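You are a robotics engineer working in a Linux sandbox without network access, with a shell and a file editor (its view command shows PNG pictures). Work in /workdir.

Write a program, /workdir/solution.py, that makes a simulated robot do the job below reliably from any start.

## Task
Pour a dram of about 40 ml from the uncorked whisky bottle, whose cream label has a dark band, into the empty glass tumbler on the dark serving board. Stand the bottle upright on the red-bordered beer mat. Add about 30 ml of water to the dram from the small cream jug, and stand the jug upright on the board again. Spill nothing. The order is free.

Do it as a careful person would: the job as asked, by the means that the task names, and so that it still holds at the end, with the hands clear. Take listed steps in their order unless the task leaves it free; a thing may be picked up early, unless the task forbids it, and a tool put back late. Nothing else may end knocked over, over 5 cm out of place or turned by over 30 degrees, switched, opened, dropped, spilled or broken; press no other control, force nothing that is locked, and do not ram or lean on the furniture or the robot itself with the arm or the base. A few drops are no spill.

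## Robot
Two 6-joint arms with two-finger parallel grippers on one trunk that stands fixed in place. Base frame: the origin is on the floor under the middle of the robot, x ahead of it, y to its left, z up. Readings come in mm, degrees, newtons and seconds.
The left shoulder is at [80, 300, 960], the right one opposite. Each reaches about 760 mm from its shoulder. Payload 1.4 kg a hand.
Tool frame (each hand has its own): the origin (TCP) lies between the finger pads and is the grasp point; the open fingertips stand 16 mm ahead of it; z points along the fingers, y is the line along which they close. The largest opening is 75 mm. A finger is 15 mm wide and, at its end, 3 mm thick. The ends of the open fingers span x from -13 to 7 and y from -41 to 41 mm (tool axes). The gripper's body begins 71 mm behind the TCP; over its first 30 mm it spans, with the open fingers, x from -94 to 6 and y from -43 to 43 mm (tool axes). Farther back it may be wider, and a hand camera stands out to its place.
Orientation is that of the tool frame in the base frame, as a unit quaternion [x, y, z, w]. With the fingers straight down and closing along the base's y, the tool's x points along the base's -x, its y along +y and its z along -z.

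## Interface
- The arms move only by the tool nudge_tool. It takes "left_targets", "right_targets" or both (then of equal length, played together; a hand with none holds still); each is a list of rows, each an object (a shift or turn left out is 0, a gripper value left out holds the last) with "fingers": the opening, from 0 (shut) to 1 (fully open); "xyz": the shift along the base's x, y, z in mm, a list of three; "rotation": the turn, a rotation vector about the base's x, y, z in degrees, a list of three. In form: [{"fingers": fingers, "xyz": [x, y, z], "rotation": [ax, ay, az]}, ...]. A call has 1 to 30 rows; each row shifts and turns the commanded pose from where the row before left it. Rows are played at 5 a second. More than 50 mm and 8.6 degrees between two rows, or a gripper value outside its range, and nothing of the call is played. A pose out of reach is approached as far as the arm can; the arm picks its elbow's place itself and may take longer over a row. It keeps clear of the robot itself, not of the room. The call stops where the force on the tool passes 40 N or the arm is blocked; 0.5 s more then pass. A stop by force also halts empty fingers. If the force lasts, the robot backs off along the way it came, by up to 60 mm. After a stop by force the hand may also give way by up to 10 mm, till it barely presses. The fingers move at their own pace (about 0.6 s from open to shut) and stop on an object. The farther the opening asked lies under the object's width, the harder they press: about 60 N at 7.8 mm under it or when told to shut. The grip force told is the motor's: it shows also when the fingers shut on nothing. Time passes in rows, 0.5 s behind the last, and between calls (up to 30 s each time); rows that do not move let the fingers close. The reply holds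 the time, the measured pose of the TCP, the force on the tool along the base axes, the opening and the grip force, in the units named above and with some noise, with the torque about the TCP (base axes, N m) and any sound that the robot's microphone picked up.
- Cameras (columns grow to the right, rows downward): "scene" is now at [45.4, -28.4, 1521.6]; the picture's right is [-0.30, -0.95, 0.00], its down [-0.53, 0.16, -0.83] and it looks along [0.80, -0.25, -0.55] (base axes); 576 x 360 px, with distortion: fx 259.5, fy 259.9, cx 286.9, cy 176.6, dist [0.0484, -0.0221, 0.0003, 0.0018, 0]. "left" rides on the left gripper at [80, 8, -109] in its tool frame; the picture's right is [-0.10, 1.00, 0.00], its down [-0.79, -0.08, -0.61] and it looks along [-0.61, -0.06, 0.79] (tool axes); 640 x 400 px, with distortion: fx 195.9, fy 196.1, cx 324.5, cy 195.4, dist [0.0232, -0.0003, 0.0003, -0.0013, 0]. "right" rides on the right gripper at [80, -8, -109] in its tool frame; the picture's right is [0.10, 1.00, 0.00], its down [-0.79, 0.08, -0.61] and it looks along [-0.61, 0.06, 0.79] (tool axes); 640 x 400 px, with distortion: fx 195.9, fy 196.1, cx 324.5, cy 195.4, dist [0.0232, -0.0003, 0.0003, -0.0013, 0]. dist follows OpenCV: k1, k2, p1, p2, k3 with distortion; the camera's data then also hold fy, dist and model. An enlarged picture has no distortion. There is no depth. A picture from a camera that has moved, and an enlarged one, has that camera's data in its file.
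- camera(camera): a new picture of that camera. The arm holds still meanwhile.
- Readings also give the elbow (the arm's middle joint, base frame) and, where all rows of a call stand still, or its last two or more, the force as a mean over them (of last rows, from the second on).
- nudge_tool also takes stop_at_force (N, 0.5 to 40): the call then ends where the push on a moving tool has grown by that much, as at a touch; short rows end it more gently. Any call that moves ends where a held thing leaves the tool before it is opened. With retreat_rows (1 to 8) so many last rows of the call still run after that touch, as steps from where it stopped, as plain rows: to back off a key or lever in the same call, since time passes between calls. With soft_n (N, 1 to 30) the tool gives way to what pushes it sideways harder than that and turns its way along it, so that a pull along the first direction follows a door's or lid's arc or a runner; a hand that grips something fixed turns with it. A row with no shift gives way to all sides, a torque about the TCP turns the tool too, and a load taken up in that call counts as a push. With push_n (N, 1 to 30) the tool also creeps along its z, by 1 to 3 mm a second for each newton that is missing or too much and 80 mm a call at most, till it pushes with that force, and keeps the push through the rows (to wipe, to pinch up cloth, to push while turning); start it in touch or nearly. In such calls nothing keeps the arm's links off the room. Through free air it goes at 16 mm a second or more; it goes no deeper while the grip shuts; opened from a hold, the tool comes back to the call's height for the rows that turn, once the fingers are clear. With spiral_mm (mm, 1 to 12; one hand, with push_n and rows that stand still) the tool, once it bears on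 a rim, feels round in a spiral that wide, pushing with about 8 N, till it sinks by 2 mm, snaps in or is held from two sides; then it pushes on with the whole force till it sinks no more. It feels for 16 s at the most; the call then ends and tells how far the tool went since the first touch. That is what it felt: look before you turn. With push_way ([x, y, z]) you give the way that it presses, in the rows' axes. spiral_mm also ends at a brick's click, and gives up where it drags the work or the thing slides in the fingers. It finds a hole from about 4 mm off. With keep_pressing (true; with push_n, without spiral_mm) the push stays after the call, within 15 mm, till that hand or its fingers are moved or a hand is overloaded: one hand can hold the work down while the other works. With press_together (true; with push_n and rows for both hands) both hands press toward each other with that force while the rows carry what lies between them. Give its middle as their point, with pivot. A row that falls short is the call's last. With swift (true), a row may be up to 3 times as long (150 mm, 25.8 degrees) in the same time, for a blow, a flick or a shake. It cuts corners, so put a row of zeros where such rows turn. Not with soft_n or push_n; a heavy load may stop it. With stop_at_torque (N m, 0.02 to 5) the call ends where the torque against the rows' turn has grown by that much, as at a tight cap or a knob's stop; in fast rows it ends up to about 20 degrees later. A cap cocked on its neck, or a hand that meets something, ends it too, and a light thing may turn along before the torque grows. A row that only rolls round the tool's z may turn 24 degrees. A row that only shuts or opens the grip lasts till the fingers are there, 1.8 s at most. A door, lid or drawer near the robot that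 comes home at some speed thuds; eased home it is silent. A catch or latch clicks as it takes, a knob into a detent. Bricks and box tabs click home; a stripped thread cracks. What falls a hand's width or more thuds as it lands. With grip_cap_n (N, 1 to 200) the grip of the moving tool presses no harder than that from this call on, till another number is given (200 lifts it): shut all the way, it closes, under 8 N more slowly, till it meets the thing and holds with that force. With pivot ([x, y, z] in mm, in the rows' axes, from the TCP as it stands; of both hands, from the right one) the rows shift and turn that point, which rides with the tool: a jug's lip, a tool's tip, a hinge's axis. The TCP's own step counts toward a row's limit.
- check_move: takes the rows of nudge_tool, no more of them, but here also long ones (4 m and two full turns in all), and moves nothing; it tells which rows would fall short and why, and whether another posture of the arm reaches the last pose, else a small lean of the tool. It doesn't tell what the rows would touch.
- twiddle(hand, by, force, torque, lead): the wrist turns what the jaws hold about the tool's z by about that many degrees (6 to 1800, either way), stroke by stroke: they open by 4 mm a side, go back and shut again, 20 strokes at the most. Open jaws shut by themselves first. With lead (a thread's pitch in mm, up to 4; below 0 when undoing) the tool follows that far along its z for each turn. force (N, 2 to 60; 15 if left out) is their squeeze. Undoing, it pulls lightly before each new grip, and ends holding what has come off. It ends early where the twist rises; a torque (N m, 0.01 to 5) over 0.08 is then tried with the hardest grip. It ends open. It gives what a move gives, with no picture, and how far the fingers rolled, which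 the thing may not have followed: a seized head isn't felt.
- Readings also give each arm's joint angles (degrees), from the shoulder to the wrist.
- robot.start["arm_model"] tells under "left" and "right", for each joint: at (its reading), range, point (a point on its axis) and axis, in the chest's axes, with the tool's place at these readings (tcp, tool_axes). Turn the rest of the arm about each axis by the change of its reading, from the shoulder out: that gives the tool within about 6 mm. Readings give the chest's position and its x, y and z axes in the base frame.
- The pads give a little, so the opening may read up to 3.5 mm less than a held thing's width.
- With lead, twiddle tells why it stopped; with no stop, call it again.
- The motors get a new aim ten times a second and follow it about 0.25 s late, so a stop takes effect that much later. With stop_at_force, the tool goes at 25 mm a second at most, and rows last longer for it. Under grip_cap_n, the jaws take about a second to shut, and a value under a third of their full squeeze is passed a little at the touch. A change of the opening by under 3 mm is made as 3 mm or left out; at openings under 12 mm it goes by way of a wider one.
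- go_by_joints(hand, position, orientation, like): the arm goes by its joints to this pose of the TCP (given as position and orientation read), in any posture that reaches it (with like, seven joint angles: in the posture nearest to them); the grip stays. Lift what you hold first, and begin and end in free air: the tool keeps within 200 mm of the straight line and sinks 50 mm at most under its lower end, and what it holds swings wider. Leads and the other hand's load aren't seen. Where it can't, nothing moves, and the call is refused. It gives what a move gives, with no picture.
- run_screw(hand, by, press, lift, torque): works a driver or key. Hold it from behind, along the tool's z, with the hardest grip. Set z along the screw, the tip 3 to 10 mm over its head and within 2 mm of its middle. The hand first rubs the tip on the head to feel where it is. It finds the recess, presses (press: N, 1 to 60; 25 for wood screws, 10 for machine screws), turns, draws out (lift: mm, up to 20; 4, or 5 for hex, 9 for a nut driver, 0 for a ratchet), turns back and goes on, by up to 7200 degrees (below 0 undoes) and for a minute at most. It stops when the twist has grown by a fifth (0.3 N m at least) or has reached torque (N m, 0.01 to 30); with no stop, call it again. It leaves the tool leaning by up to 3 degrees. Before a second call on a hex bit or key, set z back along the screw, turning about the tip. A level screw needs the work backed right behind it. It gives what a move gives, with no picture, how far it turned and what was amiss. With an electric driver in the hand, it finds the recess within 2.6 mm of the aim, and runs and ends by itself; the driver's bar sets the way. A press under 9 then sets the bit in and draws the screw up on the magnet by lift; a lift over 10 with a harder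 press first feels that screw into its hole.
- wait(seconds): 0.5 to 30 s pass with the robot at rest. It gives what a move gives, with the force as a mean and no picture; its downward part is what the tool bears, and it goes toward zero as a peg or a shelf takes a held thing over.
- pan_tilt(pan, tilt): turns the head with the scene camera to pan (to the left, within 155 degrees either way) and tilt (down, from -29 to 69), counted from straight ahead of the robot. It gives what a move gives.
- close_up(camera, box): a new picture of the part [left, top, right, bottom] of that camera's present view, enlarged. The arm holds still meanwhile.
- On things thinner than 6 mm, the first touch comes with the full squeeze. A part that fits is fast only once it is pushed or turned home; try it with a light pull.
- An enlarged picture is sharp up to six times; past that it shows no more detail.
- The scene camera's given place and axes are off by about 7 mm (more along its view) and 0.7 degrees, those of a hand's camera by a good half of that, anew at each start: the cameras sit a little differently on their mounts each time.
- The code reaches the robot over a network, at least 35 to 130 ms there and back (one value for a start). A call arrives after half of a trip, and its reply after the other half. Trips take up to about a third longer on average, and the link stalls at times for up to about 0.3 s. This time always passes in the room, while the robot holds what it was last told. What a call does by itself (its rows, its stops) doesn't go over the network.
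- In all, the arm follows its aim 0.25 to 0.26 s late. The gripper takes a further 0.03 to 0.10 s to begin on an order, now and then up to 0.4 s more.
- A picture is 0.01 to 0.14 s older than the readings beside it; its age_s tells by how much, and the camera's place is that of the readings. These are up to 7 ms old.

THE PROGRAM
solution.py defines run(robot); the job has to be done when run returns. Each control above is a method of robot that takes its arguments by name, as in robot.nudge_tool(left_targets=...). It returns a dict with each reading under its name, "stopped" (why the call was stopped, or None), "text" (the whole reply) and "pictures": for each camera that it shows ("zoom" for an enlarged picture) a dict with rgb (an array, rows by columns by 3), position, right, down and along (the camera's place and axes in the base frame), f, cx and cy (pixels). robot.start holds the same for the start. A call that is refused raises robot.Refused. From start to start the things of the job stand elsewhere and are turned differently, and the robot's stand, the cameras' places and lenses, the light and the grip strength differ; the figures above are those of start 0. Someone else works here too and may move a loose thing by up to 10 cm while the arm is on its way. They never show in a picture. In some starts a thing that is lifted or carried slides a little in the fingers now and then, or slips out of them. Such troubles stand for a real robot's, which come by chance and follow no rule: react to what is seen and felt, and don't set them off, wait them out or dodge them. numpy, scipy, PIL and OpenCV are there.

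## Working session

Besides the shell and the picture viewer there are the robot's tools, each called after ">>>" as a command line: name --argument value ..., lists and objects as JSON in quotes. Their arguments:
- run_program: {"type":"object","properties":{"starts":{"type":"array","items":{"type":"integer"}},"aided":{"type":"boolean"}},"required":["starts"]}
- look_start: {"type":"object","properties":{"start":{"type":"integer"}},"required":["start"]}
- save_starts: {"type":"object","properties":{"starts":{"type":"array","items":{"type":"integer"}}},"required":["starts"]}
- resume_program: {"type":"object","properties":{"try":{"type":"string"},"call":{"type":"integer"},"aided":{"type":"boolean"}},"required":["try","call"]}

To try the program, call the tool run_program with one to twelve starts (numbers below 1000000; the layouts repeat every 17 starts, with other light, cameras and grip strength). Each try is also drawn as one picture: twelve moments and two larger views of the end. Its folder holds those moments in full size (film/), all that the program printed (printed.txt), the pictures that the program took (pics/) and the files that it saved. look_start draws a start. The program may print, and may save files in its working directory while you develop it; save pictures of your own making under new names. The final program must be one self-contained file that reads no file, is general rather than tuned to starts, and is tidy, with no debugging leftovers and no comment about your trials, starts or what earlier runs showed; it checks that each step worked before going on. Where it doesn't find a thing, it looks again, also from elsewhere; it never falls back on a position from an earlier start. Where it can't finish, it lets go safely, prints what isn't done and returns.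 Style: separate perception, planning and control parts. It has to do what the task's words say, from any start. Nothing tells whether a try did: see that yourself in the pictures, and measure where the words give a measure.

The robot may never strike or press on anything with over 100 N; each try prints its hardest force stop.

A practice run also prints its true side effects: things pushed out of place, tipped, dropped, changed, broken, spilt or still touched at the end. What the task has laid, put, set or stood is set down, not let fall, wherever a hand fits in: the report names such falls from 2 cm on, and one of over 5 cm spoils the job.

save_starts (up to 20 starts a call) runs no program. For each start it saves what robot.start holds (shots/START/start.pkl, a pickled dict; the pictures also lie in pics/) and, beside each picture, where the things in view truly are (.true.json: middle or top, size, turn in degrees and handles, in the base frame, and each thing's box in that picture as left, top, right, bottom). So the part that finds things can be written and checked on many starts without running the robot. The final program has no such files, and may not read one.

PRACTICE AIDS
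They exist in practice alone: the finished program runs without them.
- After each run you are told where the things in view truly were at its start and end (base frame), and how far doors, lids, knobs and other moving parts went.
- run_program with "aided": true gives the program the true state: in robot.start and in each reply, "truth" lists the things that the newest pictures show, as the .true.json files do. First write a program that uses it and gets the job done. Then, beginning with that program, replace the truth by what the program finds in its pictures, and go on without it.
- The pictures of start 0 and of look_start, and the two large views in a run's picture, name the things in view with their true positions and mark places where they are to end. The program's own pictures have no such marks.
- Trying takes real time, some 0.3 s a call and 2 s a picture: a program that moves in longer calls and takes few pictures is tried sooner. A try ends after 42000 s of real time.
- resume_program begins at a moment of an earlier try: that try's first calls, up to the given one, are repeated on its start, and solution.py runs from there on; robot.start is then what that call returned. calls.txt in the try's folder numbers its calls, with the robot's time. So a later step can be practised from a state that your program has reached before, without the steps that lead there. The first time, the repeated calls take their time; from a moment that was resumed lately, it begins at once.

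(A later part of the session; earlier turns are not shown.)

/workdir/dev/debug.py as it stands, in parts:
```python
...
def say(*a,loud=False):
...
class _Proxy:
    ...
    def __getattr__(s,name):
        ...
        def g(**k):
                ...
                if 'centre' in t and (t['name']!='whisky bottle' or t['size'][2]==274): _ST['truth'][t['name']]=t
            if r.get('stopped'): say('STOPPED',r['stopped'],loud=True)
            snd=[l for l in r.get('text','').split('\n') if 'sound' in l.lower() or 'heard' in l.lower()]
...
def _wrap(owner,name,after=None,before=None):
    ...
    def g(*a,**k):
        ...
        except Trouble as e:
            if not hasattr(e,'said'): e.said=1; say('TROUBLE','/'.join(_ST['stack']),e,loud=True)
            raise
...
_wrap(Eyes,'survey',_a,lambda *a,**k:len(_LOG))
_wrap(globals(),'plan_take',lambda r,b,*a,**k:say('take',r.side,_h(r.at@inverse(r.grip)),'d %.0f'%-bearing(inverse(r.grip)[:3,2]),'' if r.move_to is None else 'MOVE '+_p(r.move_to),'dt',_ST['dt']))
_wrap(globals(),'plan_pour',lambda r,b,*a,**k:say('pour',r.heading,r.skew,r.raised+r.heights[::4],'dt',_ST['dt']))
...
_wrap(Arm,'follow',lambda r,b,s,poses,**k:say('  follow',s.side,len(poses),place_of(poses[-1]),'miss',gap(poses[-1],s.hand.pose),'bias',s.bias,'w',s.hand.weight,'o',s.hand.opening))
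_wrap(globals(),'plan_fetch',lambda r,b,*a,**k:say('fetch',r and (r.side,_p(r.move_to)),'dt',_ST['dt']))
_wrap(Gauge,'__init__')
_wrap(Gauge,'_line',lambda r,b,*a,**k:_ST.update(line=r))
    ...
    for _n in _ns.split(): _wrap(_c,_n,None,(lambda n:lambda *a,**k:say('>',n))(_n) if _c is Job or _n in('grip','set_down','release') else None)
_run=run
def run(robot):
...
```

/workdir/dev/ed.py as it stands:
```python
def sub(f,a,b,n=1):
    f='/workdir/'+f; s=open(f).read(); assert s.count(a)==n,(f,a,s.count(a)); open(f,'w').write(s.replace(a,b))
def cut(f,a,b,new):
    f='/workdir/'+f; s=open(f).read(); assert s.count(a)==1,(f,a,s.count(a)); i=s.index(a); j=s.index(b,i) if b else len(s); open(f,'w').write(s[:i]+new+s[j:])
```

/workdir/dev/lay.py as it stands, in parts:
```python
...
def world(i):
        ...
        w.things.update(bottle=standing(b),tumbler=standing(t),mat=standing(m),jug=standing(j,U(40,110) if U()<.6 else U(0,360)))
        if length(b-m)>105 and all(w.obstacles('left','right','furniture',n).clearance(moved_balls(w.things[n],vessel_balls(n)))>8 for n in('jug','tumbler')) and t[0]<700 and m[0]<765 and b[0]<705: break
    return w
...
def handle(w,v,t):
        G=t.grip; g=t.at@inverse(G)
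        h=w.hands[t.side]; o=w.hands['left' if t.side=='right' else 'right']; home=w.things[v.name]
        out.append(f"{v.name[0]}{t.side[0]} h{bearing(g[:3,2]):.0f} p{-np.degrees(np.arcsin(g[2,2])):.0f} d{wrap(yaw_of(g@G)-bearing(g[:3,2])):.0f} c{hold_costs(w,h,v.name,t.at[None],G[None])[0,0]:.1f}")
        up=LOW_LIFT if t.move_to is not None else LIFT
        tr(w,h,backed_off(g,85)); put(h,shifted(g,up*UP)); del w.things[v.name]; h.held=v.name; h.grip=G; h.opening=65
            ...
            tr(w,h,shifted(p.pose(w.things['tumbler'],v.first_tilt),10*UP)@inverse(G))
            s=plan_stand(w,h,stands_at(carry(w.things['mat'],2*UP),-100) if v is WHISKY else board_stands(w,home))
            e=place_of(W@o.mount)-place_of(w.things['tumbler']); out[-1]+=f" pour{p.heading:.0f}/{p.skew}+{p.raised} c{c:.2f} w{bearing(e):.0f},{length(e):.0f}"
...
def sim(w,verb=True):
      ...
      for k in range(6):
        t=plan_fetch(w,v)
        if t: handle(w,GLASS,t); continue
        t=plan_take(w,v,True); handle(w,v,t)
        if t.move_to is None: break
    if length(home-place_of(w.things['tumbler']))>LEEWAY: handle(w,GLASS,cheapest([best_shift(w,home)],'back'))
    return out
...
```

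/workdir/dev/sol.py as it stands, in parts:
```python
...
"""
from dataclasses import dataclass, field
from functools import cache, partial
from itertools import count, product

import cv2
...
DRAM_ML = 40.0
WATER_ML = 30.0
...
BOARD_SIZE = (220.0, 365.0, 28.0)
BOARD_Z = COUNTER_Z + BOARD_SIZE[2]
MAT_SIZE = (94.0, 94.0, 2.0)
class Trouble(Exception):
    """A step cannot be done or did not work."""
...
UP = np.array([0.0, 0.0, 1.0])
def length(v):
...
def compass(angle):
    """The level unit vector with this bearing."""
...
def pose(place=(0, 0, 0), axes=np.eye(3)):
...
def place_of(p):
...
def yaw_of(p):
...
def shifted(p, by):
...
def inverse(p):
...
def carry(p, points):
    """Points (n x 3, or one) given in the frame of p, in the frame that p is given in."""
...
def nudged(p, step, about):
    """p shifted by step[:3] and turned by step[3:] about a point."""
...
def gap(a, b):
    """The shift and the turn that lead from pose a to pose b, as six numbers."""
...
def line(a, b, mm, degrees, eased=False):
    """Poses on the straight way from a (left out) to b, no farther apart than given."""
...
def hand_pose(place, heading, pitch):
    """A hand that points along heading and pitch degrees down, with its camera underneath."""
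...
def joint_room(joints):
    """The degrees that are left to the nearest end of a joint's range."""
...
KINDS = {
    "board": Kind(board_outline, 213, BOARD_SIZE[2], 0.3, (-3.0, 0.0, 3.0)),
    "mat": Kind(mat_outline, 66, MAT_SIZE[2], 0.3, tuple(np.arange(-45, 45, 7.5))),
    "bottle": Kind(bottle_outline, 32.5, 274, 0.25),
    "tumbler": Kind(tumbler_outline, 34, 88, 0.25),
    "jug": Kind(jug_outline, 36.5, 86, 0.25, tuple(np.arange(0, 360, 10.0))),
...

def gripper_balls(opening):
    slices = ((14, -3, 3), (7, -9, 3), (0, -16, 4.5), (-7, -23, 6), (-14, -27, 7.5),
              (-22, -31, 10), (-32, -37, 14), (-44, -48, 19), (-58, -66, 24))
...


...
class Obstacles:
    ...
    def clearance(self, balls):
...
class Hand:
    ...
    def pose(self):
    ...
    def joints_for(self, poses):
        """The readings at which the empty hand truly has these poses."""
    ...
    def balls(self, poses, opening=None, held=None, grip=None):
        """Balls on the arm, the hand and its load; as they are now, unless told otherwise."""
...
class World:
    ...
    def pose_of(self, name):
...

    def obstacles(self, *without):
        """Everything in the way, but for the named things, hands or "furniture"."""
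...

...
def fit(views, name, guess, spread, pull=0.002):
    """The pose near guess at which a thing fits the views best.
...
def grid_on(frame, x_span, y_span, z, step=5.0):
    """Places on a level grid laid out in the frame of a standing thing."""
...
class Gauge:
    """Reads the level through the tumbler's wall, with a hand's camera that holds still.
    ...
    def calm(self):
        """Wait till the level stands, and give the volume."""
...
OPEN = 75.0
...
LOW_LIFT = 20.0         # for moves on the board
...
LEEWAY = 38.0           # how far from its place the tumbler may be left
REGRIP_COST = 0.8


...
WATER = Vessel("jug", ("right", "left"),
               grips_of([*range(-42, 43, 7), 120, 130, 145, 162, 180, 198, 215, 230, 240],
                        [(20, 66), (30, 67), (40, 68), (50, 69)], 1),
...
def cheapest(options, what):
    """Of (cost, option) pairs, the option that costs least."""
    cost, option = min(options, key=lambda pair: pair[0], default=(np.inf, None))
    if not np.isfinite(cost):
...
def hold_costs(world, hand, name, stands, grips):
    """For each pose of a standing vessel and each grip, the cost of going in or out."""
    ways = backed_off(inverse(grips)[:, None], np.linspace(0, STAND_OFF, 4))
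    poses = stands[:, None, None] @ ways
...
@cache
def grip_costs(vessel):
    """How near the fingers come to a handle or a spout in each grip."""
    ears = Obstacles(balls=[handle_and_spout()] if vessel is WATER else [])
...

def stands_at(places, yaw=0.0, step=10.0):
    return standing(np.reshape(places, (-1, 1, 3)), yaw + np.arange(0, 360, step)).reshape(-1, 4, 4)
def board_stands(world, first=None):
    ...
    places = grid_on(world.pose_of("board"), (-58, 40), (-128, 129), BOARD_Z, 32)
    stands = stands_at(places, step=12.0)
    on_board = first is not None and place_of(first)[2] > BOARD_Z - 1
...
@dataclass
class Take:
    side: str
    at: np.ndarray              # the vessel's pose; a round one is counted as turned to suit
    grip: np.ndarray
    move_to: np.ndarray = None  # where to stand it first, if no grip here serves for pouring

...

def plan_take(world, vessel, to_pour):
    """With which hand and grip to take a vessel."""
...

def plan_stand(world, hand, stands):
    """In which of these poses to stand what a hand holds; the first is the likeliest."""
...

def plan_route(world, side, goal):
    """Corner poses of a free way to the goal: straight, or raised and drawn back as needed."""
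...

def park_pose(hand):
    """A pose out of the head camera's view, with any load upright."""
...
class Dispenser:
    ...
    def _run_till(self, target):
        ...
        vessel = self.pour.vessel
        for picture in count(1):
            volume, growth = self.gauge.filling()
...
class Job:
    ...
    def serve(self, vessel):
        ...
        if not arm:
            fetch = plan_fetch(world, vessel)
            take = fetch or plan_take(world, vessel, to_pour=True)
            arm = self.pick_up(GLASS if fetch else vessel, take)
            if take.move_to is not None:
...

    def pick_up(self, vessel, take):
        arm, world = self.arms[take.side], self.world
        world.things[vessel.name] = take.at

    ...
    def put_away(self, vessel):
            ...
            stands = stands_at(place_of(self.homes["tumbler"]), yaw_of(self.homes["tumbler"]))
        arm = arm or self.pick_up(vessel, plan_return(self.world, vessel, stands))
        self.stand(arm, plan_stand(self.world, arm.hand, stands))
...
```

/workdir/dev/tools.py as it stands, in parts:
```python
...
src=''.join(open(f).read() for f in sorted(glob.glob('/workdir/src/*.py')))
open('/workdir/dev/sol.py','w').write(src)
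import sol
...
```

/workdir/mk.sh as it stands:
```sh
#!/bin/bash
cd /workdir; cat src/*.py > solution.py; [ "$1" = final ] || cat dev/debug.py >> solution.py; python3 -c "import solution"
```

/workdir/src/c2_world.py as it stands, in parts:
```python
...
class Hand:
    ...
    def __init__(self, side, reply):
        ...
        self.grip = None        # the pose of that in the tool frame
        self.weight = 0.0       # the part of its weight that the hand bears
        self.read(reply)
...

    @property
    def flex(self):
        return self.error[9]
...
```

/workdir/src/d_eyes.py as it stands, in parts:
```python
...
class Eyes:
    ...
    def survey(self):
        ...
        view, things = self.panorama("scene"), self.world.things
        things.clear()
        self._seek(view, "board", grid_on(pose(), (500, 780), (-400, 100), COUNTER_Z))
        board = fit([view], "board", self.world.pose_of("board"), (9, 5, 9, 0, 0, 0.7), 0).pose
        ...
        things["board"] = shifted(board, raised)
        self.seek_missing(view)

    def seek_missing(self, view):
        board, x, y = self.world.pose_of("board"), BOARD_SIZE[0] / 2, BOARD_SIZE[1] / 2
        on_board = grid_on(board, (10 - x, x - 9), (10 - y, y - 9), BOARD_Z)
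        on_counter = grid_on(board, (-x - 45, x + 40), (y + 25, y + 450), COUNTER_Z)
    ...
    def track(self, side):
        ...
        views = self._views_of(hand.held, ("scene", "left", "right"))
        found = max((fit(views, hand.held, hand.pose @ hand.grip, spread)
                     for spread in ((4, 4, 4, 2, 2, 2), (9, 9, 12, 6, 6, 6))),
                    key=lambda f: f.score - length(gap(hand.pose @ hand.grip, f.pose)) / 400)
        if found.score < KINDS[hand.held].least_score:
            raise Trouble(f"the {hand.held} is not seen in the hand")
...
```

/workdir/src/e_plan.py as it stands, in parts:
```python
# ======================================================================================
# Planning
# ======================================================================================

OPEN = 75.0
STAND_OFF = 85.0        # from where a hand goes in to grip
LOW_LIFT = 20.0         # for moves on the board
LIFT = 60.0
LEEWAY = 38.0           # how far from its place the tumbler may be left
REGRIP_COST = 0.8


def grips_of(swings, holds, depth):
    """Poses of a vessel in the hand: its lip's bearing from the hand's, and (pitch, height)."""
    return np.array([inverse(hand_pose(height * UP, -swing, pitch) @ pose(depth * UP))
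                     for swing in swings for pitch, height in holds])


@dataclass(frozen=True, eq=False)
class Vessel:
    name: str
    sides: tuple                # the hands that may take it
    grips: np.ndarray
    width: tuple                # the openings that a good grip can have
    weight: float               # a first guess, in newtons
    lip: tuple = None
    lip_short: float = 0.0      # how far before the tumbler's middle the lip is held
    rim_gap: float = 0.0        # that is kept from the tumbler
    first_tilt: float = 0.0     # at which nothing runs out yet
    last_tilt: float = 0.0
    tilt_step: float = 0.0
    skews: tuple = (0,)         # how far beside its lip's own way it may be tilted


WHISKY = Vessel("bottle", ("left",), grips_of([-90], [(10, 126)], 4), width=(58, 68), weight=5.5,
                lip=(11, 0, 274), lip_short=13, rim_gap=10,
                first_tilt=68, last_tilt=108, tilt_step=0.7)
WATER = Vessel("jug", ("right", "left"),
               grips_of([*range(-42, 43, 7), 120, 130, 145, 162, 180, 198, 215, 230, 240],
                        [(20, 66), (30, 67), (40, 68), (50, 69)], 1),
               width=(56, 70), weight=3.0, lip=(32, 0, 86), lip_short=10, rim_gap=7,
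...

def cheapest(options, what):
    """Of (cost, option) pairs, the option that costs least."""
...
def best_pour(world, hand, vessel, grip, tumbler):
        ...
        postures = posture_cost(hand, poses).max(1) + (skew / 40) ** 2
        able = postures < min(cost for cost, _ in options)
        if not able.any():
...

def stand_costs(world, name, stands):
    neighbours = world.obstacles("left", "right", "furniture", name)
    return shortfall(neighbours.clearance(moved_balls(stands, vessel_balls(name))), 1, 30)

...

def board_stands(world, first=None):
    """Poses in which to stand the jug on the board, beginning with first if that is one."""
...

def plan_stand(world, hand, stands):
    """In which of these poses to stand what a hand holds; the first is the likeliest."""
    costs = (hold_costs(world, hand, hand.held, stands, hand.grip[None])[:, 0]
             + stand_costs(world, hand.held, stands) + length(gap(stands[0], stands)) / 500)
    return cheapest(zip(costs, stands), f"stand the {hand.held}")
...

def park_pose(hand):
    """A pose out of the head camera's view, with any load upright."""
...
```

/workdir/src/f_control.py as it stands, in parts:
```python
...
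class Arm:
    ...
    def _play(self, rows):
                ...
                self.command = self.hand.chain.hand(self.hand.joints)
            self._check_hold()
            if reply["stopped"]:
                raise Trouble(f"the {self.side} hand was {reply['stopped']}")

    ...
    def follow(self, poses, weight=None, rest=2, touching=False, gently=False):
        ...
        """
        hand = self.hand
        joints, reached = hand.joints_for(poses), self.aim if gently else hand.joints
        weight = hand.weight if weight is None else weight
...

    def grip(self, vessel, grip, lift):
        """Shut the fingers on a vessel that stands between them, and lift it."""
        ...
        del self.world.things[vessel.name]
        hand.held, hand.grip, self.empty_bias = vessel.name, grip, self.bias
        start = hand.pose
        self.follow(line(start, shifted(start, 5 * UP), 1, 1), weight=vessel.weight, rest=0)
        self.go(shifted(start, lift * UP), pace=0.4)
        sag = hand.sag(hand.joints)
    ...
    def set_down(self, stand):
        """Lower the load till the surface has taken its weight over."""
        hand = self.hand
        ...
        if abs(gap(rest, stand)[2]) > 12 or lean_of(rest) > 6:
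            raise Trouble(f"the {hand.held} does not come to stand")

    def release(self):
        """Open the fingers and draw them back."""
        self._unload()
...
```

```bash
cd /workdir/dev; python3 - <<'E'
from ed import *
f='src/e_plan.py'
sub(f,'''grips_of([*range(-42, 43, 7), 120, 130, 145, 162, 180, 198, 215, 230, 240],''','''grips_of(YAW_STEP * np.r_[-6:7, 17:34:2],''')
sub(f,'''REGRIP_COST = 0.8
''','''YAW_STEP = 7.2          # between the grips, and between the stands, that are tried
REGRIP_COST = 0.8
''')
cut(f,'''    ways = backed_off(inverse(grips)[:, None], np.linspace(0, STAND_OFF, 4))''','@cache\ndef grip_costs','''    holds = (stands[:, None] @ inverse(grips)).reshape(-1, 4, 4)
    _, first, same = np.unique(holds[:, :3, 2:].round(2), True, True, axis=0)
    poses = backed_off(holds[first, None], np.linspace(0, STAND_OFF, 4))
    costs = np.maximum(posture_cost(hand, poses).max(-1),
                       posture_cost(hand, shifted(holds[first], LOW_LIFT * UP)))
    able = np.isfinite(costs)
    room = world.obstacles("left", "right", name).clearance(hand.balls(poses[able], OPEN))
    costs[able] += shortfall(room.min(-1), 1, 20)
    return costs[same].reshape(len(stands), len(grips))


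''')
sub(f,'def stands_at(places, yaw=0.0, step=10.0):','def stands_at(places, yaw=0.0, step=YAW_STEP):')
sub(f,'stands_at(places, step=12.0)','stands_at(places)')
cut(f,'def plan_take(','def plan_stand(','''def best_take(world, vessel, onward=0.0):
    """The cost of taking a vessel where it stands, given each hand's and grip's onward cost."""
    stands = ways_round(vessel, world.pose_of(vessel.name))
    costs = take_costs(world, vessel, stands) + onward
    h, s, g = np.unravel_index(costs.argmin(), costs.shape)
    return costs.min(), Take(vessel, vessel.sides[h], stands[s], vessel.grips[g])


def best_shift(world, there):
    """The cost of moving the tumbler there without turning it, and how to take it."""
    here, there = (ways_round(GLASS, at) for at in (world.pose_of("tumbler"), there))
    costs = take_costs(world, GLASS, here) + take_costs(world, GLASS, there)
    h, s, g = np.unravel_index(costs.argmin(), costs.shape)
    return (costs.min() + REGRIP_COST + stand_costs(world, "tumbler", there[s]),
            Take(GLASS, GLASS.sides[h], here[s], GLASS.grips[g], there[s]))


def best_turn(world, later, pouring):
    """The cost of standing the jug anew, once or more, till it can be taken for pouring later."""
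    at, stands = world.pose_of("jug"), board_stands(world)
    crowding = np.maximum(stand_costs(world, "jug", stands), stand_costs(later, "jug", stands))
    stands, crowding = stands[crowding < 0.3], crowding[crowding < 0.3]
    there = take_costs(world, WATER, stands)
    onward = ((there if later is world else take_costs(later, WATER, stands)) + pouring).min((0, 2))
    for _ in range(3):
        standing_it = there + (crowding + onward + REGRIP_COST)[:, None]
        onward = np.minimum(onward, (there + standing_it.min(1, keepdims=True)).min((0, 2)))
    costs = take_costs(world, WATER, at[None]) + standing_it
    costs += length(gap(at, stands))[:, None] / 2000
    h, s, g = np.unravel_index(costs.argmin(), costs.shape)
    return costs.min(), Take(WATER, WATER.sides[h], at, WATER.grips[g], stands[s])


def nearer_stands(world):
    """Poses on the front half of the board, or close by, to which the tumbler may be moved."""
    board, edge = world.pose_of("board"), np.multiply(BOARD_SIZE, (0.5, 0.5, 1)) - (42, 42, 0)
    close = place_of(world.pose_of("tumbler")) + (LEEWAY - 5) * compass(np.arange(120, 241, 30.0))
    close = carry(board, np.clip(carry(inverse(board), close), -edge, edge))
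    return pose([*close, *grid_on(board, (-edge[0], 5), (-edge[1], edge[1]), BOARD_Z, 35)])


def plan_serving(world, vessel):
    """What to take next: the vessel to pour from it, or what has to stand otherwise first."""
    tumbler = world.pose_of("tumbler")
    cleared = world.supposing(jug=None) if vessel is WATER else world
    prospects = [(0.0, 0, tumbler)]
    for stand in nearer_stands(world):
        trips = 1 if length(gap(tumbler, stand)[:3]) < LEEWAY else 2
        prospects.append((trips * best_shift(cleared, stand)[0], trips, stand))
    options, turns = [(np.inf, None)], []
    for shifting, trips, stand in sorted(prospects, key=itemgetter(0)):
        if shifting + 0.5 >= min(options, key=itemgetter(0))[0]:
            break
        later = world.supposing(tumbler=stand) if trips else world
        pouring = pour_costs(world, vessel, stand)[:, None]
        cost, take = best_take(later, vessel, pouring)
        shift, take = best_shift(world, stand) if trips else (0.0, take)
        options.append((trips * shift + cost, take))
        least = shifting + (pouring + grip_costs(vessel)).min() + REGRIP_COST
        if vessel is WATER and least + 0.2 < min(options, key=itemgetter(0))[0]:
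            cost, take = best_turn(world, later, pouring)
            options.append((shifting + cost, take))
    return cheapest(options, f"bring the {vessel.name} to the tumbler")


def plan_return(world, vessel, stands):
    """How to take a vessel that is only to be stood elsewhere."""
    option = best_shift(world, stands[0]) if vessel is GLASS else best_take(world, vessel)
    return cheapest([option], f"put the {vessel.name} away")


''')
sub(f,'options, turns = [(np.inf, None)], []','options = [(np.inf, None)]')
sub(f,'''class Take:
    side: str''','''class Take:
    vessel: Vessel
    side: str''')
sub(f,"# where to stand it first, if no grip here serves for pouring","# where to stand it, if it is not taken for pouring")
sub(f,'key=lambda pair: pair[0]','key=itemgetter(0)',2)
cut(f,'def plan_route(','def park_pose','''def detours(start, goal):
    """Lists of corners to try between two poses: plain ones first, then ones at random."""
    for rise, front in product((None, 0, 40, 80, 130), (2000, 500, 420, 350)):
        corners = np.array([start, goal])
        corners[:, 0, 3] = np.minimum(corners[:, 0, 3], front)
        if rise is not None:
            corners[:, 2, 3] = corners[:, 2, 3].max() + rise
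        yield from (corners, corners[1:], corners[:1])
    random = np.random.default_rng(1)
    for steps in random.uniform((-170, -110, 0, 0, 0, -25), (40, 110, 130, 0, 0, 25), (900, 2, 6)):
        yield [nudged(end, step, place_of(end)) for end, step in zip((start, goal), steps)]


def plan_route(world, side, goal):
    """Corner poses of a free way to the goal."""
    hand = world.hands[side]
    start, obstacles = hand.pose, world.obstacles(side, hand.held)
    ends = np.array([start, goal])
    room_at_ends = obstacles.clearance(hand.balls(ends))
    least_joint_room = min(3, joint_room(hand.joints_for(ends)).min() - 1)
    options = [(np.inf, None)]
    for tried, corners in enumerate(detours(start, goal)):
        if tried >= 60 and min(options, key=itemgetter(0))[0] < 0.5 + tried / 1000:
            break
        route = [start, *corners, goal]
        poses = np.vstack([line(a, b, 20, 8) for a, b in zip(route, route[1:])])
        if joint_room(hand.joints_for(poses)).min() >= least_joint_room:
            from_ends = length(place_of(poses)[:, None] - place_of(ends))
            wanted = np.minimum((room_at_ends + 0.3 * from_ends).min(1), 35)
            spare = (obstacles.clearance(hand.balls(poses)) - wanted) / np.maximum(wanted, 10)
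            options.append((shortfall(spare.min(), -0.65, 0) + len(poses) / 100, route[1:]))
    return cheapest(options, f"move the {side} hand")


''')
sub('src/a0_head.py','from itertools import count, product\n','from itertools import product\nfrom operator import itemgetter\n')
sub('src/a0_head.py','from dataclasses','from copy import copy\nfrom dataclasses')
sub('src/g_job.py','for picture in count(1):','for picture in range(1, 1000):')
f='src/c2_world.py'
sub(f,'def gripper_balls(','@cache\ndef gripper_balls(')
sub(f,'''    def obstacles(self, *without):''','''    def supposing(self, **moves):
        """This world, were the named things to stand elsewhere or (given None) nowhere."""
        other = copy(self)
        other.things = {name: at for name, at in {**self.things, **moves}.items() if at is not None}
        return other

    def obstacles(self, *without):''')
sub('src/g_job.py','''            fetch = plan_fetch(world, vessel)
            take = fetch or plan_take(world, vessel, to_pour=True)
            arm = self.pick_up(GLASS if fetch else vessel, take)''','''            take = plan_serving(world, vessel)
            arm = self.pick_up(take)''')
sub('src/g_job.py','''    def pick_up(self, vessel, take):
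        arm, world = self.arms[take.side], self.world
''','''    def pick_up(self, take):
        arm, world, vessel = self.arms[take.side], self.world, take.vessel
''')
sub('src/g_job.py','self.pick_up(vessel, plan_return','self.pick_up(plan_return')
cut('dev/lay.py','        t=plan_fetch(w,v)','        if t.move_to is None: break','        t=plan_serving(w,v); handle(w,t.vessel,t)\n')
sub('dev/lay.py','best_shift(w,home)','best_shift(w,pose(home))')
sub('dev/debug.py',"'plan_take',lambda r,b,*a,**k:say('take',","'plan_serving',lambda r,b,*a,**k:say('take',r.vessel.name,")
cut('dev/debug.py',"_wrap(globals(),'plan_fetch'","_wrap(Gauge,'__init__')",'')
E
cat > lay2.sh <<'E'
export OMP_NUM_THREADS=1; cd /workdir/dev; python3 -c "import tools"; printf "%s\n" "$@" | xargs -P2 -n3 python3 lay.py 2>&1
E
sed -i "s#^open('/workdir/dev/sol.py','w').write(src)#if open('/workdir/dev/sol.py').read()!=src: open('/workdir/dev/sol.py','w').write(src)#" tools.py; bash lay2.sh $(seq 0 16) | sed 's/  */ /g' | sort -n
```

```text
0 | b0.4 | jr h10 p20 d-122 c1.4 MOVE [-18 18 -32] | jr h22 p40 d-166 c0.1 MOVE [ 0 0 -72] | jr h22 p40 d122 c0.1 MOVE [ 0 0 -72] | jr h29 p40 d43 c0.4 pour96/-16+0 c0.53 w138,337 | 71s
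1 | b0.3 | jr h40 p40 d43 c0.1 pour90/-28+0 c0.94 w138,398 | 9s
2 | b0.3 | jr h40 p50 d43 c0.4 MOVE [-11 -6 -33] | jr h22 p20 d29 c0.0 pour108/-16+0 c0.44 w146,337 | 12s
3 | b0.5 | jr h15 p50 d29 c0.0 MOVE [ -9 25 -51] | jr h22 p20 d-29 c0.0 pour288/28+0 c0.80 w154,398 | 8s
4 | b0.4 | jr h22 p30 d29 c0.0 pour102/-16+0 c0.55 w138,337 | 5s
5 | b0.3 | jr h54 p40 d36 c0.5 MOVE [ 7 0 -76] | jr h43 p20 d-29 c0.1 pour306/28+0 c0.86 w170,398 | 14s
6 | b0.5 | jr h15 p20 d-151 c0.0 MOVE [ 1 150 35] | jl h-72 p30 d-29 c0.1 MOVE [ 0 0 86] | jl h-36 p40 d22 c0.0 MOVE [ 0 0 14] | jl h-29 p40 d29 c0.0 MOVE [0 0 0] | jl h-29 p40 d29 c0.0 MOVE [0 0 0] | jl h-29 p40 d29 c0.0 MOVE [0 0 0] | 56s
7 | b0.4 | jr h-52 p40 d-43 c0.1 pour294/16+0 c0.59 w154,398 | 5s
8 FAIL b0.4 there is no free way to bring the jug to the tumbler [68, 60, 1316, 1129]
9 | b0.3 | jr h58 p50 d36 c0.0 MOVE [ 7 0 -72] | jl h0 p20 d22 c0.1 pour54/-28+0 c0.79 w-118,398 | 11s
10 FAIL bl h-26 p10 d-90 c0.0 there is no free way to stand the bottle [68, 60, 51, 1329, 1129]
11 | b0.3 | jr h54 p40 d43 c0.1 MOVE [ 6 0 -39] | jr h29 p20 d29 c0.0 pour114/-28+0 c1.01 w154,337 | 16s
12 | b0.7 | jr h72 p40 d36 c0.1 MOVE [ -8 -101 -58] | tl h-32 p20 d0 c0.3 MOVE [-147 -13 0] | jr h22 p30 d29 c0.0 pour108/-16+0 c0.46 w146,337 | tl h-32 p20 d0 c0.0 MOVE [147 13 0] | 23s
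13 | b0.3 | jr h59 p50 d36 c0.1 MOVE [ 10 -32 -73] | jl h0 p20 d22 c0.1 pour54/-28+0 c0.79 w-142,398 | 11s
14 | b0.4 | jr h49 p40 d43 c0.6 MOVE [ 8 -8 -42] | tr h24 p20 d0 c0.2 MOVE [-88 -10 0] | jr h22 p20 d29 c0.0 pour108/-28+0 c0.80 w146,337 | tr h24 p20 d0 c0.0 MOVE [88 10 0] | 22s
15 | b0.3 | jr h39 p40 d43 c0.2 pour102/-16+0 c0.53 w138,337 | 5s
16 | b0.3 | jr h-38 p30 d-137 c0.2 MOVE [-66 33 60] | jr h7 p20 d-122 c0.0 MOVE [ 0 0 22] | jl h-65 p20 d-29 c1.0 pour246/28+0 c0.80 w-150,337 | 41s
```

```bash
cd /workdir/dev; python3 - <<'E'
from ed import *
f='src/e_plan.py'
sub(f,'[(10, 126)]','[(4, 138)]')
sub(f,'''def stand_costs(world, name, stands):
    neighbours = world.obstacles("left", "right", "furniture", name)
''','''def stand_costs(world, name, stands, shift=None):
    """How near a vessel would stand to other things, or to where a hand shifts the tumbler."""
    neighbours = world.obstacles("left", "right", "furniture", name)
    if shift:
        holds = np.array([shift.at, shift.move_to]) @ inverse(shift.grip)
        ways = backed_off(holds[:, None], np.array([0, STAND_OFF]))
        hand = world.hands[shift.side]
        neighbours.balls.append(hand.balls(ways, OPEN, "tumbler", shift.grip).reshape(-1, 4))
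''')
sub(f,'''def best_turn(world, later, pouring):
    """The cost of standing the jug anew, once or more, till it can be taken for pouring later."""''','''def best_turn(world, pouring, shift):
    """The cost of standing the jug anew till it can be taken to pour, after any shift."""''')
sub(f,'''np.maximum(stand_costs(world, "jug", stands), stand_costs(later, "jug", stands))
    stands, crowding = stands[crowding < 0.3], crowding[crowding < 0.3]
    there = take_costs(world, WATER, stands)
    onward = ((there if later is world else take_costs(later, WATER, stands)) + pouring).min((0, 2))
''','''stand_costs(world, "jug", stands, shift)
    if crowding.min() > 0.2:
        return np.inf, None
    stands, crowding = stands[crowding <= 0.2], crowding[crowding <= 0.2]
    there = take_costs(world, WATER, stands)
    later = take_costs(world.supposing(tumbler=shift.move_to), WATER, stands) if shift else there
    onward = (later + pouring).min((0, 2))
''')
sub(f,'''    costs += length(gap(at, stands))[:, None] / 2000
''','''    moves = length(gap(at, stands))
    costs += np.where(moves < 12, np.inf, moves / 2000)[:, None]
''')
cut(f,'''    prospects = [(0.0, 0, tumbler)]''','''    return cheapest(options, f"bring''','''    prospects = [(0.0, 0, None)]
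    for stand in nearer_stands(world):
        trips = 1 if length(gap(tumbler, stand)[:3]) < LEEWAY else 2
        cost, shift = best_shift(cleared, stand)
        prospects.append((trips * cost, trips, shift))
    options = [(np.inf, None)]
    for shifting, trips, shift in sorted(prospects, key=itemgetter(0)):
        if shifting + 0.5 >= least(options):
            break
        stand = shift.move_to if shift else tumbler
        pouring = pour_costs(world, vessel, stand)[:, None]
        cost, take = best_take(world.supposing(tumbler=stand), vessel, pouring)
        first, take = best_shift(world, stand) if shift else (0.0, take)
        options.append((trips * first + cost, take))
        hope = shifting + (pouring + grip_costs(vessel)).min() + REGRIP_COST + 0.2
        if vessel is WATER and hope < least(options):
            cost, take = best_turn(world, pouring, shift)
            options.append((shifting + cost, take))
''')
sub(f,'min(options, key=itemgetter(0))[0] < 0.5','least(options) < 0.5')
sub(f,'postures < min(cost for cost, _ in options)','postures < least(options)')
sub(f,'def cheapest(','''def least(options):
    return min(cost for cost, _ in options)


def cheapest(''')
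sub(f,'def plan_stand(world, hand, stands):','def plan_stand(world, hand, stands, shift=None):')
sub(f,'''             + stand_costs(world, hand.held, stands) + length''','''             + stand_costs(world, hand.held, stands, shift) + length''')
sub('dev/lay.py','else board_stands(w,home))','else board_stands(w,home),getattr(w,"shift",None) if v is WATER else None)')
sub('dev/lay.py','        G=t.grip;','        if v is GLASS: w.shift=t\n        G=t.grip;')
sub('dev/lay.py',"if length(b-m)>105 and","if length(b-m)>105 and length(j-place_of(w.things['jar']))>104 and")
E
bash lay2.sh 6 10 12 14 $(seq 17 36) | sed 's/  */ /g; s/ h[-0-9]* p[0-9]*//g; s/MOVE //g; s/ w[-0-9,]*//' | sort -n
```

```text
6 | b0.4 | jr d-137 c0.0 [ 3 118 78] | jl d-14 c0.0 [ 7 -96 29] | tl d0 c0.0 [-124 -48 0] | jr d-29 c0.0 pour306/16+0 c0.52 | tl d0 c0.0 [124 48 0] | 33s
10 | b0.3 | jr d29 c0.0 pour84/-28+0 c0.86 | 5s
12 | b0.5 | jr d36 c0.1 [ -8 -101 -58] | tl d0 c0.3 [-147 -13 0] | jr d29 c0.0 pour108/-16+0 c0.46 | tl d0 c0.0 [147 13 0] | 24s
14 | b0.4 | jr d43 c0.6 [ 8 -8 -42] | tr d0 c0.2 [-88 -10 0] | jr d29 c0.0 pour108/-28+0 c0.80 | tr d0 c0.0 [88 10 0] | 23s
17 | b0.3 | jr d122 c0.0 [-19 26 -23] | jr d36 c0.3 [ 0 0 -79] | jr d-29 c0.1 pour294/28+0 c0.90 | 29s
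18 | b0.3 | jr d-29 c0.1 pour306/28+0 c0.80 | 5s
19 FAIL b0.3 there is no freeay to bring the jug to the tumbler [69, 61, 1331, 1133]
20 | b0.3 | jr d122 c0.1 [-48 52 4] | jr d43 c0.0 [ 0 0 -43] | jr d29 c0.0 pour102/-16+0 c0.46 | 30s
21 | b0.3 | jr d122 c0.0 [-15 20 -15] | jr d43 c0.1 [ 0 0 -43] | jr d29 c0.0 pour102/-28+0 c0.87 | 32s
22 | b0.3 | jr d137 c0.3 [-17 46 7] | jr d43 c0.1 [ 0 0 -58] | jr d22 c0.0 pour90/-28+0 c0.88 | 29s
23 | b0.3 | tl d0 c0.0 [-29 -16 0] | jr d-29 c0.0 pour300/28+0 c0.80 | 9s
24 | b0.4 | tr d0 c0.2 [-119 -35 0] | jr d29 c0.0 pour108/-16+0 c0.44 | tr d0 c0.0 [119 35 0] | 14s
25 | b0.4 | jr d36 c0.0 [ 9 41 -47] | jr d-22 c0.0 pour288/28+0 c0.85 | 8s
26 | b0.3 | jr d-22 c0.1 pour300/28+0 c0.78 | 4s
27 | b0.3 | jr d29 c0.0 pour90/-28+0 c1.00 | 4s
28 | b0.3 | jr d36 c0.1 [-11 -14 -23] | tl d0 c0.0 [-93 -52 0] | jr d29 c0.0 pour114/-28+0 c0.80 | tl d0 c0.0 [93 52 0] | 20s
29 | b0.3 | jr d-22 c0.1 pour300/16+0 c0.53 | 5s
30 | b0.3 | tr d0 c0.0 [-29 -16 0] | jr d43 c1.1 pour96/-28+0 c0.91 | 32s
31 | b0.4 | jr d137 c0.0 [ -7 8 -28] | tr d0 c0.0 [-32 -15 0] | jr d36 c0.3 pour96/-28+0 c0.84 | 32s
32 | b0.4 | jr d43 c0.2 [-13 -20 -40] | tr d0 c1.6 [-147 -20 0] | jr d29 c0.0 pour114/-16+0 c0.44 | tr d0 c0.1 [147 20 0] | 27s
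33 | b0.3 | jr d122 c0.0 [-55 27 -19] | jr d36 c0.1 pour114/-16+0 c0.46 | 21s
34 | b0.3 | jl d151 c0.6 [-58 47 -38] | tl d0 c0.0 [-130 -7 0] | jr d29 c0.0 pour114/-16+0 c0.45 | tl d0 c0.0 [130 7 0] | 33s
35 | b0.4 | tl d0 c0.0 [-33 0 0] | jr d29 c0.1 pour96/-16+0 c0.49 | 9s
36 | b0.4 | jr d122 c0.1 [-46 14 -13] | jr d43 c0.2 pour108/-16+0 c0.51 | 26s
```

```bash
cd /workdir/runs/013_start5; ls; tail -12 printed.txt | cut -c1-260; tail -6 calls.txt; ls film
```

```text
calls.txt
film
film.png
log2.pkl
pics
printed.txt
solution.py
trace.txt
                           ^^^^^^^^^^^^^^^^^^^^^^^^^^^^^^^^^^^^^^^^^^^
  File "solution.py", line 1444, in g
    try: r=f(*a,**k)
           ~^^^^^^^^
  File "solution.py", line 1243, in follow
    self._play(rows)
    ~~~~~~~~~~^^^^^^
  File "solution.py", line 1219, in _play
    raise Trouble(f"the {self.side} hand "
                  + ("lost its load" if lost else f"was stopped: {reply['stopped']}"))
<run_path>.Trouble: the left hand lost its load

28 33.0 s close_up
29 33.1 s camera
30 33.3 s close_up
31 38.0 s nudge_tool
32 38.1 s camera
33 41.5 s nudge_tool
00_0s.png
01_8s.png
02_8s.png
03_10s.png
04_18s.png
05_18s.png
06_24s.png
07_24s.png
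08_29s.png
09_38s.png
10_38s.png
11_42s.png
```

```bash
cd /workdir/runs/013_start5; tail -22 trace.txt | grep -v locate | cut -c1-200; grep -A8 "> grip" ../014_start5/trace.txt | grep -v locate | cut -c1-170 | head -5; grep -c STOPPED ../014_start5/trace.txt; head -3 printed.txt | cut -c1-300
```

```text
 23   27.8 > grip
 25   31.0   follow left 6 [ 709.   115.8 1025. ] miss [-0.4  0.8 -1.9 -0.1 -0.1  0.3] bias [ 0.   0.3  0.7 -0.8  0.3 -0.1] w 4.50 o 64.70
 26   32.8   follow left 6 [ 709.   115.8 1055. ] miss [ -2.1  -0.4 -14.9   0.9   2.1  -0.4] bias [0.  0.8 1.  0.3 0.  0.1] w 4.50 o 64.70
 30   32.8 fit bottle [-1.2 -1.   1.8 -0.3  0.5  2.3] score 0.49 [('s', 0.51, 0.76), ('l', 0.46, 0.27), ('r', 0, 0.0)] dt 0.13
 30   32.8 > pour
 30   32.8 pour 246.00 0 [45.8 24.2 20.7 17.4 17.1 16.7 16.3] dt 0.01
 30   32.8 watch [ 486.5  -66.4 1051.8] h22 p22 dt 0.43
 30   32.8 route right [ 487.  -66. 1052.] [ 487.  -66. 1052.] dt 0.12
 31   38.0   follow right 17 [ 486.5  -66.4 1051.8] miss [ 0.3  1.2 -2.3 -0.   0.3  0.1] bias [ 0.1  0.3 -0.1  0.2 -0.2  0.2] w 0.00 o 75.10
 32   38.0 route left [ 686.  122. 1074.] [ 686.  122. 1024.] dt 0.24
 33   41.5 STOPPED stopped in row 10 (left hand): the held thing left the tool; the commanded pose is now the measured one time_s: 41.5
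left_position: [691.6, 103.0, 1128.8]
left_orientation: [0.237, 0.662, 0.047, 0.709]
left_wrist_force: [-0.8, -0.8, -0.5]
left_ft_torque: [0.03, 0.05, -0.02]
left_opening: 29.3
left_grasp_force: 60.1
left_joint angles: [19.8, 34.6, 0.0, 71.7, -16.9, 93.9, -23.5]
left_elbow: [220.4, 242.
 33   41.5 TROUBLE pour/travel/follow the left hand lost its load
 19   26.9 > grip
 21   30.2   follow left 6 [ 708.4  117.  1028.1] miss [ 0.3 -1.1 -1.5  0.1  0.3  0.3] bias [ 0.1 -0.6  0.7 -0.4 -0.  -0.1] w 5.50 o 64.70
 22   33.2   follow left 10 [ 708.4  117.  1083.1] miss [  2.5  -0.3 -12.4   0.2   1.1  -0.1] bias [ 0.2  0.3  0.5 -0.3 -0.2 -0.1] w 5.50 o 64.70
 23   34.9   follow left 3 [ 708.4  117.  1083.1] miss [ 0.  -2.  -4.3  0.2  0.1 -0. ] bias [ 0.   0.3  0.8 -1.   0.1  0. ] w 5.83 o 64.70
 24   36.2   follow left 2 [ 708.4  117.  1083.1] miss [-0.6 -0.2 -0.5 -0.1  0.  -0.2] bias [ 0.1  0.2  1.1 -1.2 -0.2 -0. ] w 5.83 o 64.70
0
 33   41.5 STOPPED stopped in row 10 (left hand): the held thing left the tool; the commanded pose is now the measured one time_s: 41.5
left_position: [691.6, 103.0, 1128.8]
left_orientation: [0.237, 0.662, 0.047, 0.709]
```

```bash
cd /workdir/dev; python3 - <<'E'
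from ed import *
f='src/e_plan.py'
sub(f,'''LOW_LIFT = 20.0         # for moves on the board
LIFT = 60.0
''','''LIFT = 25.0             # how far a vessel is raised before it is carried off
''')
sub(f,'LOW_LIFT * UP','LIFT * UP')
sub(f,'''def board_stands(''','''def mat_stands(world):
    """Poses in which to stand the bottle: in the mat's middle, or a little nearer."""
    middle = carry(world.pose_of("mat"), MAT_SIZE[2] * UP)
    return stands_at([middle, middle - (8, 0, 0)], -100)


def board_stands(''')
sub(f,'''def park_pose(hand):''','''def lookout_pose(hand):
    """A pose from which a hand's camera sees the counter from another side."""
    return hand_pose((380, 130 * np.sign(hand.chain.root[1]), 1130), 0, 50)


def park_pose(hand):''')
sub('dev/lay.py','up=LOW_LIFT if t.move_to is not None else LIFT','up=LIFT')
sub('dev/lay.py',"stands_at(carry(w.things['mat'],2*UP),-100)",'mat_stands(w)')
f='src/c2_world.py'
sub(f,'''        self.weight = 0.0       # the part''','''        self.first_grip = None  # as it was when the fingers shut
        self.weight = 0.0       # the part''')
sub(f,'''    @property
    def flex(self):''','''    def has_slid(self):
        """Whether the load has slid so far that it had better be taken anew."""
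        slide = gap(inverse(self.first_grip), inverse(self.grip))
        return length(slide[:3]) > 18 or length(slide[3:5]) > 20

    @property
    def flex(self):''')
f='src/d_eyes.py'
sub(f,'''        things.clear()
''','''        mat = things.get("mat")
        things.clear()
''')
sub(f,'''        self.seek_missing(view)

''','''        self.seek_missing(view)
        if mat is not None and "bottle" in things and length(gap(mat, things["bottle"])[:2]) < 20:
            things.setdefault("mat", mat)       # the bottle hides most of a mat under it

''')
cut(f,'''        found = max((fit(views, hand.held''','''        if found.score < KINDS[hand''','''        at = hand.pose @ hand.grip
        fits = [fit(views, hand.held, at, (9, 9, 12, 6, 6, 6))]
        fits += [fit(views, hand.held, at @ pose(-slide * UP), (4, 4, 4, 2, 2, 2))
                 for slide in np.arange(0, 0.17 * KINDS[hand.held].height, 14)]
        found = max(fits, key=lambda f: f.score - length(gap(at, f.pose)) / 500)
''')
f='src/f_control.py'
sub(f,'''        hand = self.hand
        joints, reached =''','''        self._check_hold()
        hand = self.hand
        joints, reached =''')
sub(f,'''        hand.held, hand.grip, self.empty_bias = vessel.name, grip, self.bias
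''','''        hand.held, hand.grip, hand.first_grip, self.empty_bias = vessel.name, grip, grip, self.bias
''')
sub(f,'def grip(self, vessel, grip, lift):','def grip(self, vessel, grip):')
sub(f,'lift * UP','LIFT * UP',2)
s=open('/workdir/src/g_job.py').read(); i=s.index('# =====')
open('/workdir/src/f_control.py','a').write(s[:i])
open('/workdir/src/g_job.py','w').write('''# ======================================================================================
# The job
# ======================================================================================

class Job:
    MOST_ROUNDS = 24

    def __init__(self, robot):
        self.world = World(robot.start)
        self.eyes = Eyes(robot, self.world)
        self.arms = {side: Arm(robot, self.world, side) for side in self.world.hands}
        self.troubles = (Trouble, robot.Refused)
        self.poured = set()
        self.water_mark = None      # the volume at which there is enough water
        self.homes = {}             # where things stood when they were first taken
        self.shift = None           # how the tumbler was last moved

    def work(self):
        """Look, do the first thing that is left, and so on till nothing is."""
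        for _ in range(self.MOST_ROUNDS):
            try:
                self.look_round()
                left = self.left_to_do()
                if not left:
                    print("The dram is poured and watered; the bottle and the jug are put away.")
                    return
                next(iter(left.values()))()
            except self.troubles as trouble:
                print(f"Looking again, as {trouble}.")
        self.give_up()

    def give_up(self):
        for step in (self.stand_anywhere, self.clear_hands):
            try:
                step()
            except self.troubles as trouble:
                print(f"The hands are not clear, as {trouble}.")
        print("Not done: " + ("; ".join(self.left_to_do()) or "the last check") + ".")

    def left_to_do(self):
        steps = {}
        if WHISKY not in self.poured:
            steps["pour the whisky"] = partial(self.serve, WHISKY)
        if not self.stands_on("bottle", "mat", MAT_SIZE, 32):
            steps["stand the bottle on the beer mat"] = partial(self.put_away, WHISKY)
        if WATER not in self.poured:
            steps["add the water"] = partial(self.serve, WATER)
        if not self.stands_on("jug", "board", BOARD_SIZE, 28):
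            steps["stand the jug on the board"] = partial(self.put_away, WATER)
        if not self.tumbler_is_home():
            steps["put the tumbler back"] = partial(self.put_away, GLASS)
        return steps

    def stands_on(self, name, base, size, margin):
        things = self.world.things
        if name not in things or base not in things:
            return False
        place = place_of(inverse(things[base]) @ things[name])
        return bool(np.all(np.abs(place[:2]) < np.divide(size[:2], 2) - margin))

    def tumbler_is_home(self):
        at = self.world.things.get("tumbler")
        return at is not None and length(gap(at, self.homes.get("tumbler", at))[:3]) < LEEWAY + 3

    def busy_arm(self):
        return next((arm for arm in self.arms.values() if arm.hand.held), None)

    def clear_hands(self):
        for arm in sorted(self.arms.values(), key=lambda a: place_of(a.hand.pose)[0]):
            if place_of(arm.hand.pose)[2] < BOARD_Z and not arm.reached_in:
                arm.rise_from_start()
            if arm.reached_in and not arm.hand.held:
                arm.release()
            arm.travel(park_pose(arm.hand), within=25)

    def look_round(self):
        self.clear_hands()
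        if "board" not in self.world.things:
            self.eyes.aim_head(0, 42)
        self.eyes.survey()
        for side in self.arms:
            self.eyes.locate(side)

    def find(self, name):
        """A thing's pose; what the head has not seen is sought with the hands' cameras."""
        for arm in self.arms.values():
            if not self.world.knows(name) and not arm.hand.held:
                for lookout in (lookout_pose, park_pose):
                    arm.travel(lookout(arm.hand), within=25)
                    self.eyes.locate(arm.side)
                    self.eyes.seek_missing(self.eyes.panorama(arm.side))
        return self.world.pose_of(name)

    def serve(self, vessel):
        """Pour from a vessel and put it away, or make one move that prepares for that."""
        world, arm = self.world, self.busy_arm()
        tumbler = self.find("tumbler")
        self.find(vessel.name)
        if not arm:
            take = plan_serving(world, vessel)
            arm = self.pick_up(take)
            if take.vessel is GLASS:
                self.shift = take
            if take.move_to is not None:
                self.stand(arm, take.move_to)
                return
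        hand = arm.hand
        if (hand.held == vessel.name and not hand.has_slid()
                and best_pour(world, hand, vessel, hand.grip, tumbler)[1]):
            self.pour(vessel, arm)
        self.put_away(VESSELS[hand.held])

    def pick_up(self, take):
        arm, world, name = self.arms[take.side], self.world, take.vessel.name
        world.things[name] = take.at

        def sight(*cameras):
            self.eyes.locate(take.side)
            self.eyes.confirm(name, take.side, *cameras)
            return world.things[name] @ inverse(take.grip)

        before = backed_off(take.at @ inverse(take.grip), STAND_OFF)
        arm.travel(before, check=partial(sight, "scene"))
        for distance in (45, 0):
            goal = backed_off(sight(), distance)
            arm.reached_in = distance == 0
            arm.go(goal, pace=0.3)
            arm.settle(goal)
        at = world.things[name]
        arm.grip(take.vessel, inverse(arm.hand.pose) @ at)
        self.homes.setdefault(name, at)
        self.eyes.track(take.side)
        return arm

    def pour(self, vessel, arm):
        world, hand = self.world, arm.hand
        watcher = next(other for other in self.arms.values() if other is not arm)

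        def sight():
            self.eyes.locate(watcher.side)
            self.eyes.confirm("tumbler", watcher.side, "scene")

        pour = plan_pour(world, hand, vessel)
        watcher.travel(plan_watch(world, watcher.hand, hand, pour), check=sight)
        sight()
        start = pour.pose(world.pose_of("tumbler"), vessel.first_tilt) @ inverse(hand.grip)
        arm.travel(shifted(start, 8 * UP), check=sight)
        sight()
        gauge = Gauge(self.eyes, watcher.side)
        if vessel is WATER and self.water_mark is None:
            if gauge.calm() < DRAM_ML / 2:
                raise Trouble("the dram is not seen in the tumbler")
            self.water_mark = gauge.calm_volume + WATER_ML
        target = DRAM_ML if vessel is WHISKY else self.water_mark
        Dispenser(arm, self.eyes, gauge, pour).fill_to(target)
        self.poured.add(vessel)
        print(f"The tumbler holds {gauge.calm_volume:.0f} ml after pouring from the {vessel.name}.")

    def stands_for(self, vessel):
        if vessel is WHISKY:
            if not self.world.knows("mat"):
                self.look_round()
            self.find("mat")
            return mat_stands(self.world)
        home = self.homes.get(vessel.name)
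        if vessel is WATER or home is None:
            return board_stands(self.world, home)
        return stands_at(place_of(home), yaw_of(self.world.pose_of("tumbler")))

    def put_away(self, vessel):
        arm = self.busy_arm()
        if arm:
            vessel = VESSELS[arm.hand.held]
        self.find(vessel.name)
        stands = self.stands_for(vessel)
        arm = arm or self.pick_up(plan_return(self.world, vessel, stands))
        shift = self.shift if vessel is WATER and not self.tumbler_is_home() else None
        self.stand(arm, plan_stand(self.world, arm.hand, stands, shift))

    def stand(self, arm, stand):
        arm.travel(shifted(stand, LIFT * UP) @ inverse(arm.hand.grip))
        self.eyes.track(arm.side)
        if arm.hand.held == "bottle":
            self.eyes.confirm("mat", "scene", "left", "right")
        arm.set_down(stand)

    def stand_anywhere(self):
        arm = self.busy_arm()
        if arm:
            home = self.homes.get(arm.hand.held, pose())
            stands = np.vstack([stands_at(place_of(home)), board_stands(self.world)])
            stand = plan_stand(self.world, arm.hand, stands)
            arm.travel(shifted(stand, LIFT * UP) @ inverse(arm.hand.grip))
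            arm.set_down(stand)


def run(robot):
    Job(robot).work()
''')
sub(f,'''            raise Trouble(f"the {hand.held} does not come to stand")
''','''            raise Trouble(f"the {hand.held} does not come to stand")
        self.world.things[hand.held] = stand
        self.release()
''')
sub(f,'has taken its weight over."""','has taken its weight over, and let go."""')
sub(f,'''f"the {self.side} hand was {reply['stopped']}")''','''f"the {self.side} hand was {reply['stopped'].split(';')[0]}")''')
sub('dev/debug.py',"say('STOPPED',r['stopped'],","say('STOPPED',r['stopped'][:110],")
sub('dev/debug.py',"say('TROUBLE','/'.join(_ST['stack']),e,loud=True)","say('TROUBLE','/'.join(_ST['stack']),e); print(_ST['n'],end=' ')")
sub('dev/debug.py','_run=run','Job.MOST_ROUNDS=12\n_run=run')
E
cd ..; ./mk.sh; grep -n "scene_camera is None\|LOW_LIFT" src/*; bash dev/lay2.sh 4
```

```text
4 | b0.3 | jr h22 p30 d29 c0.0 pour102/-16+0 c0.55 w138,337 | 6s
```

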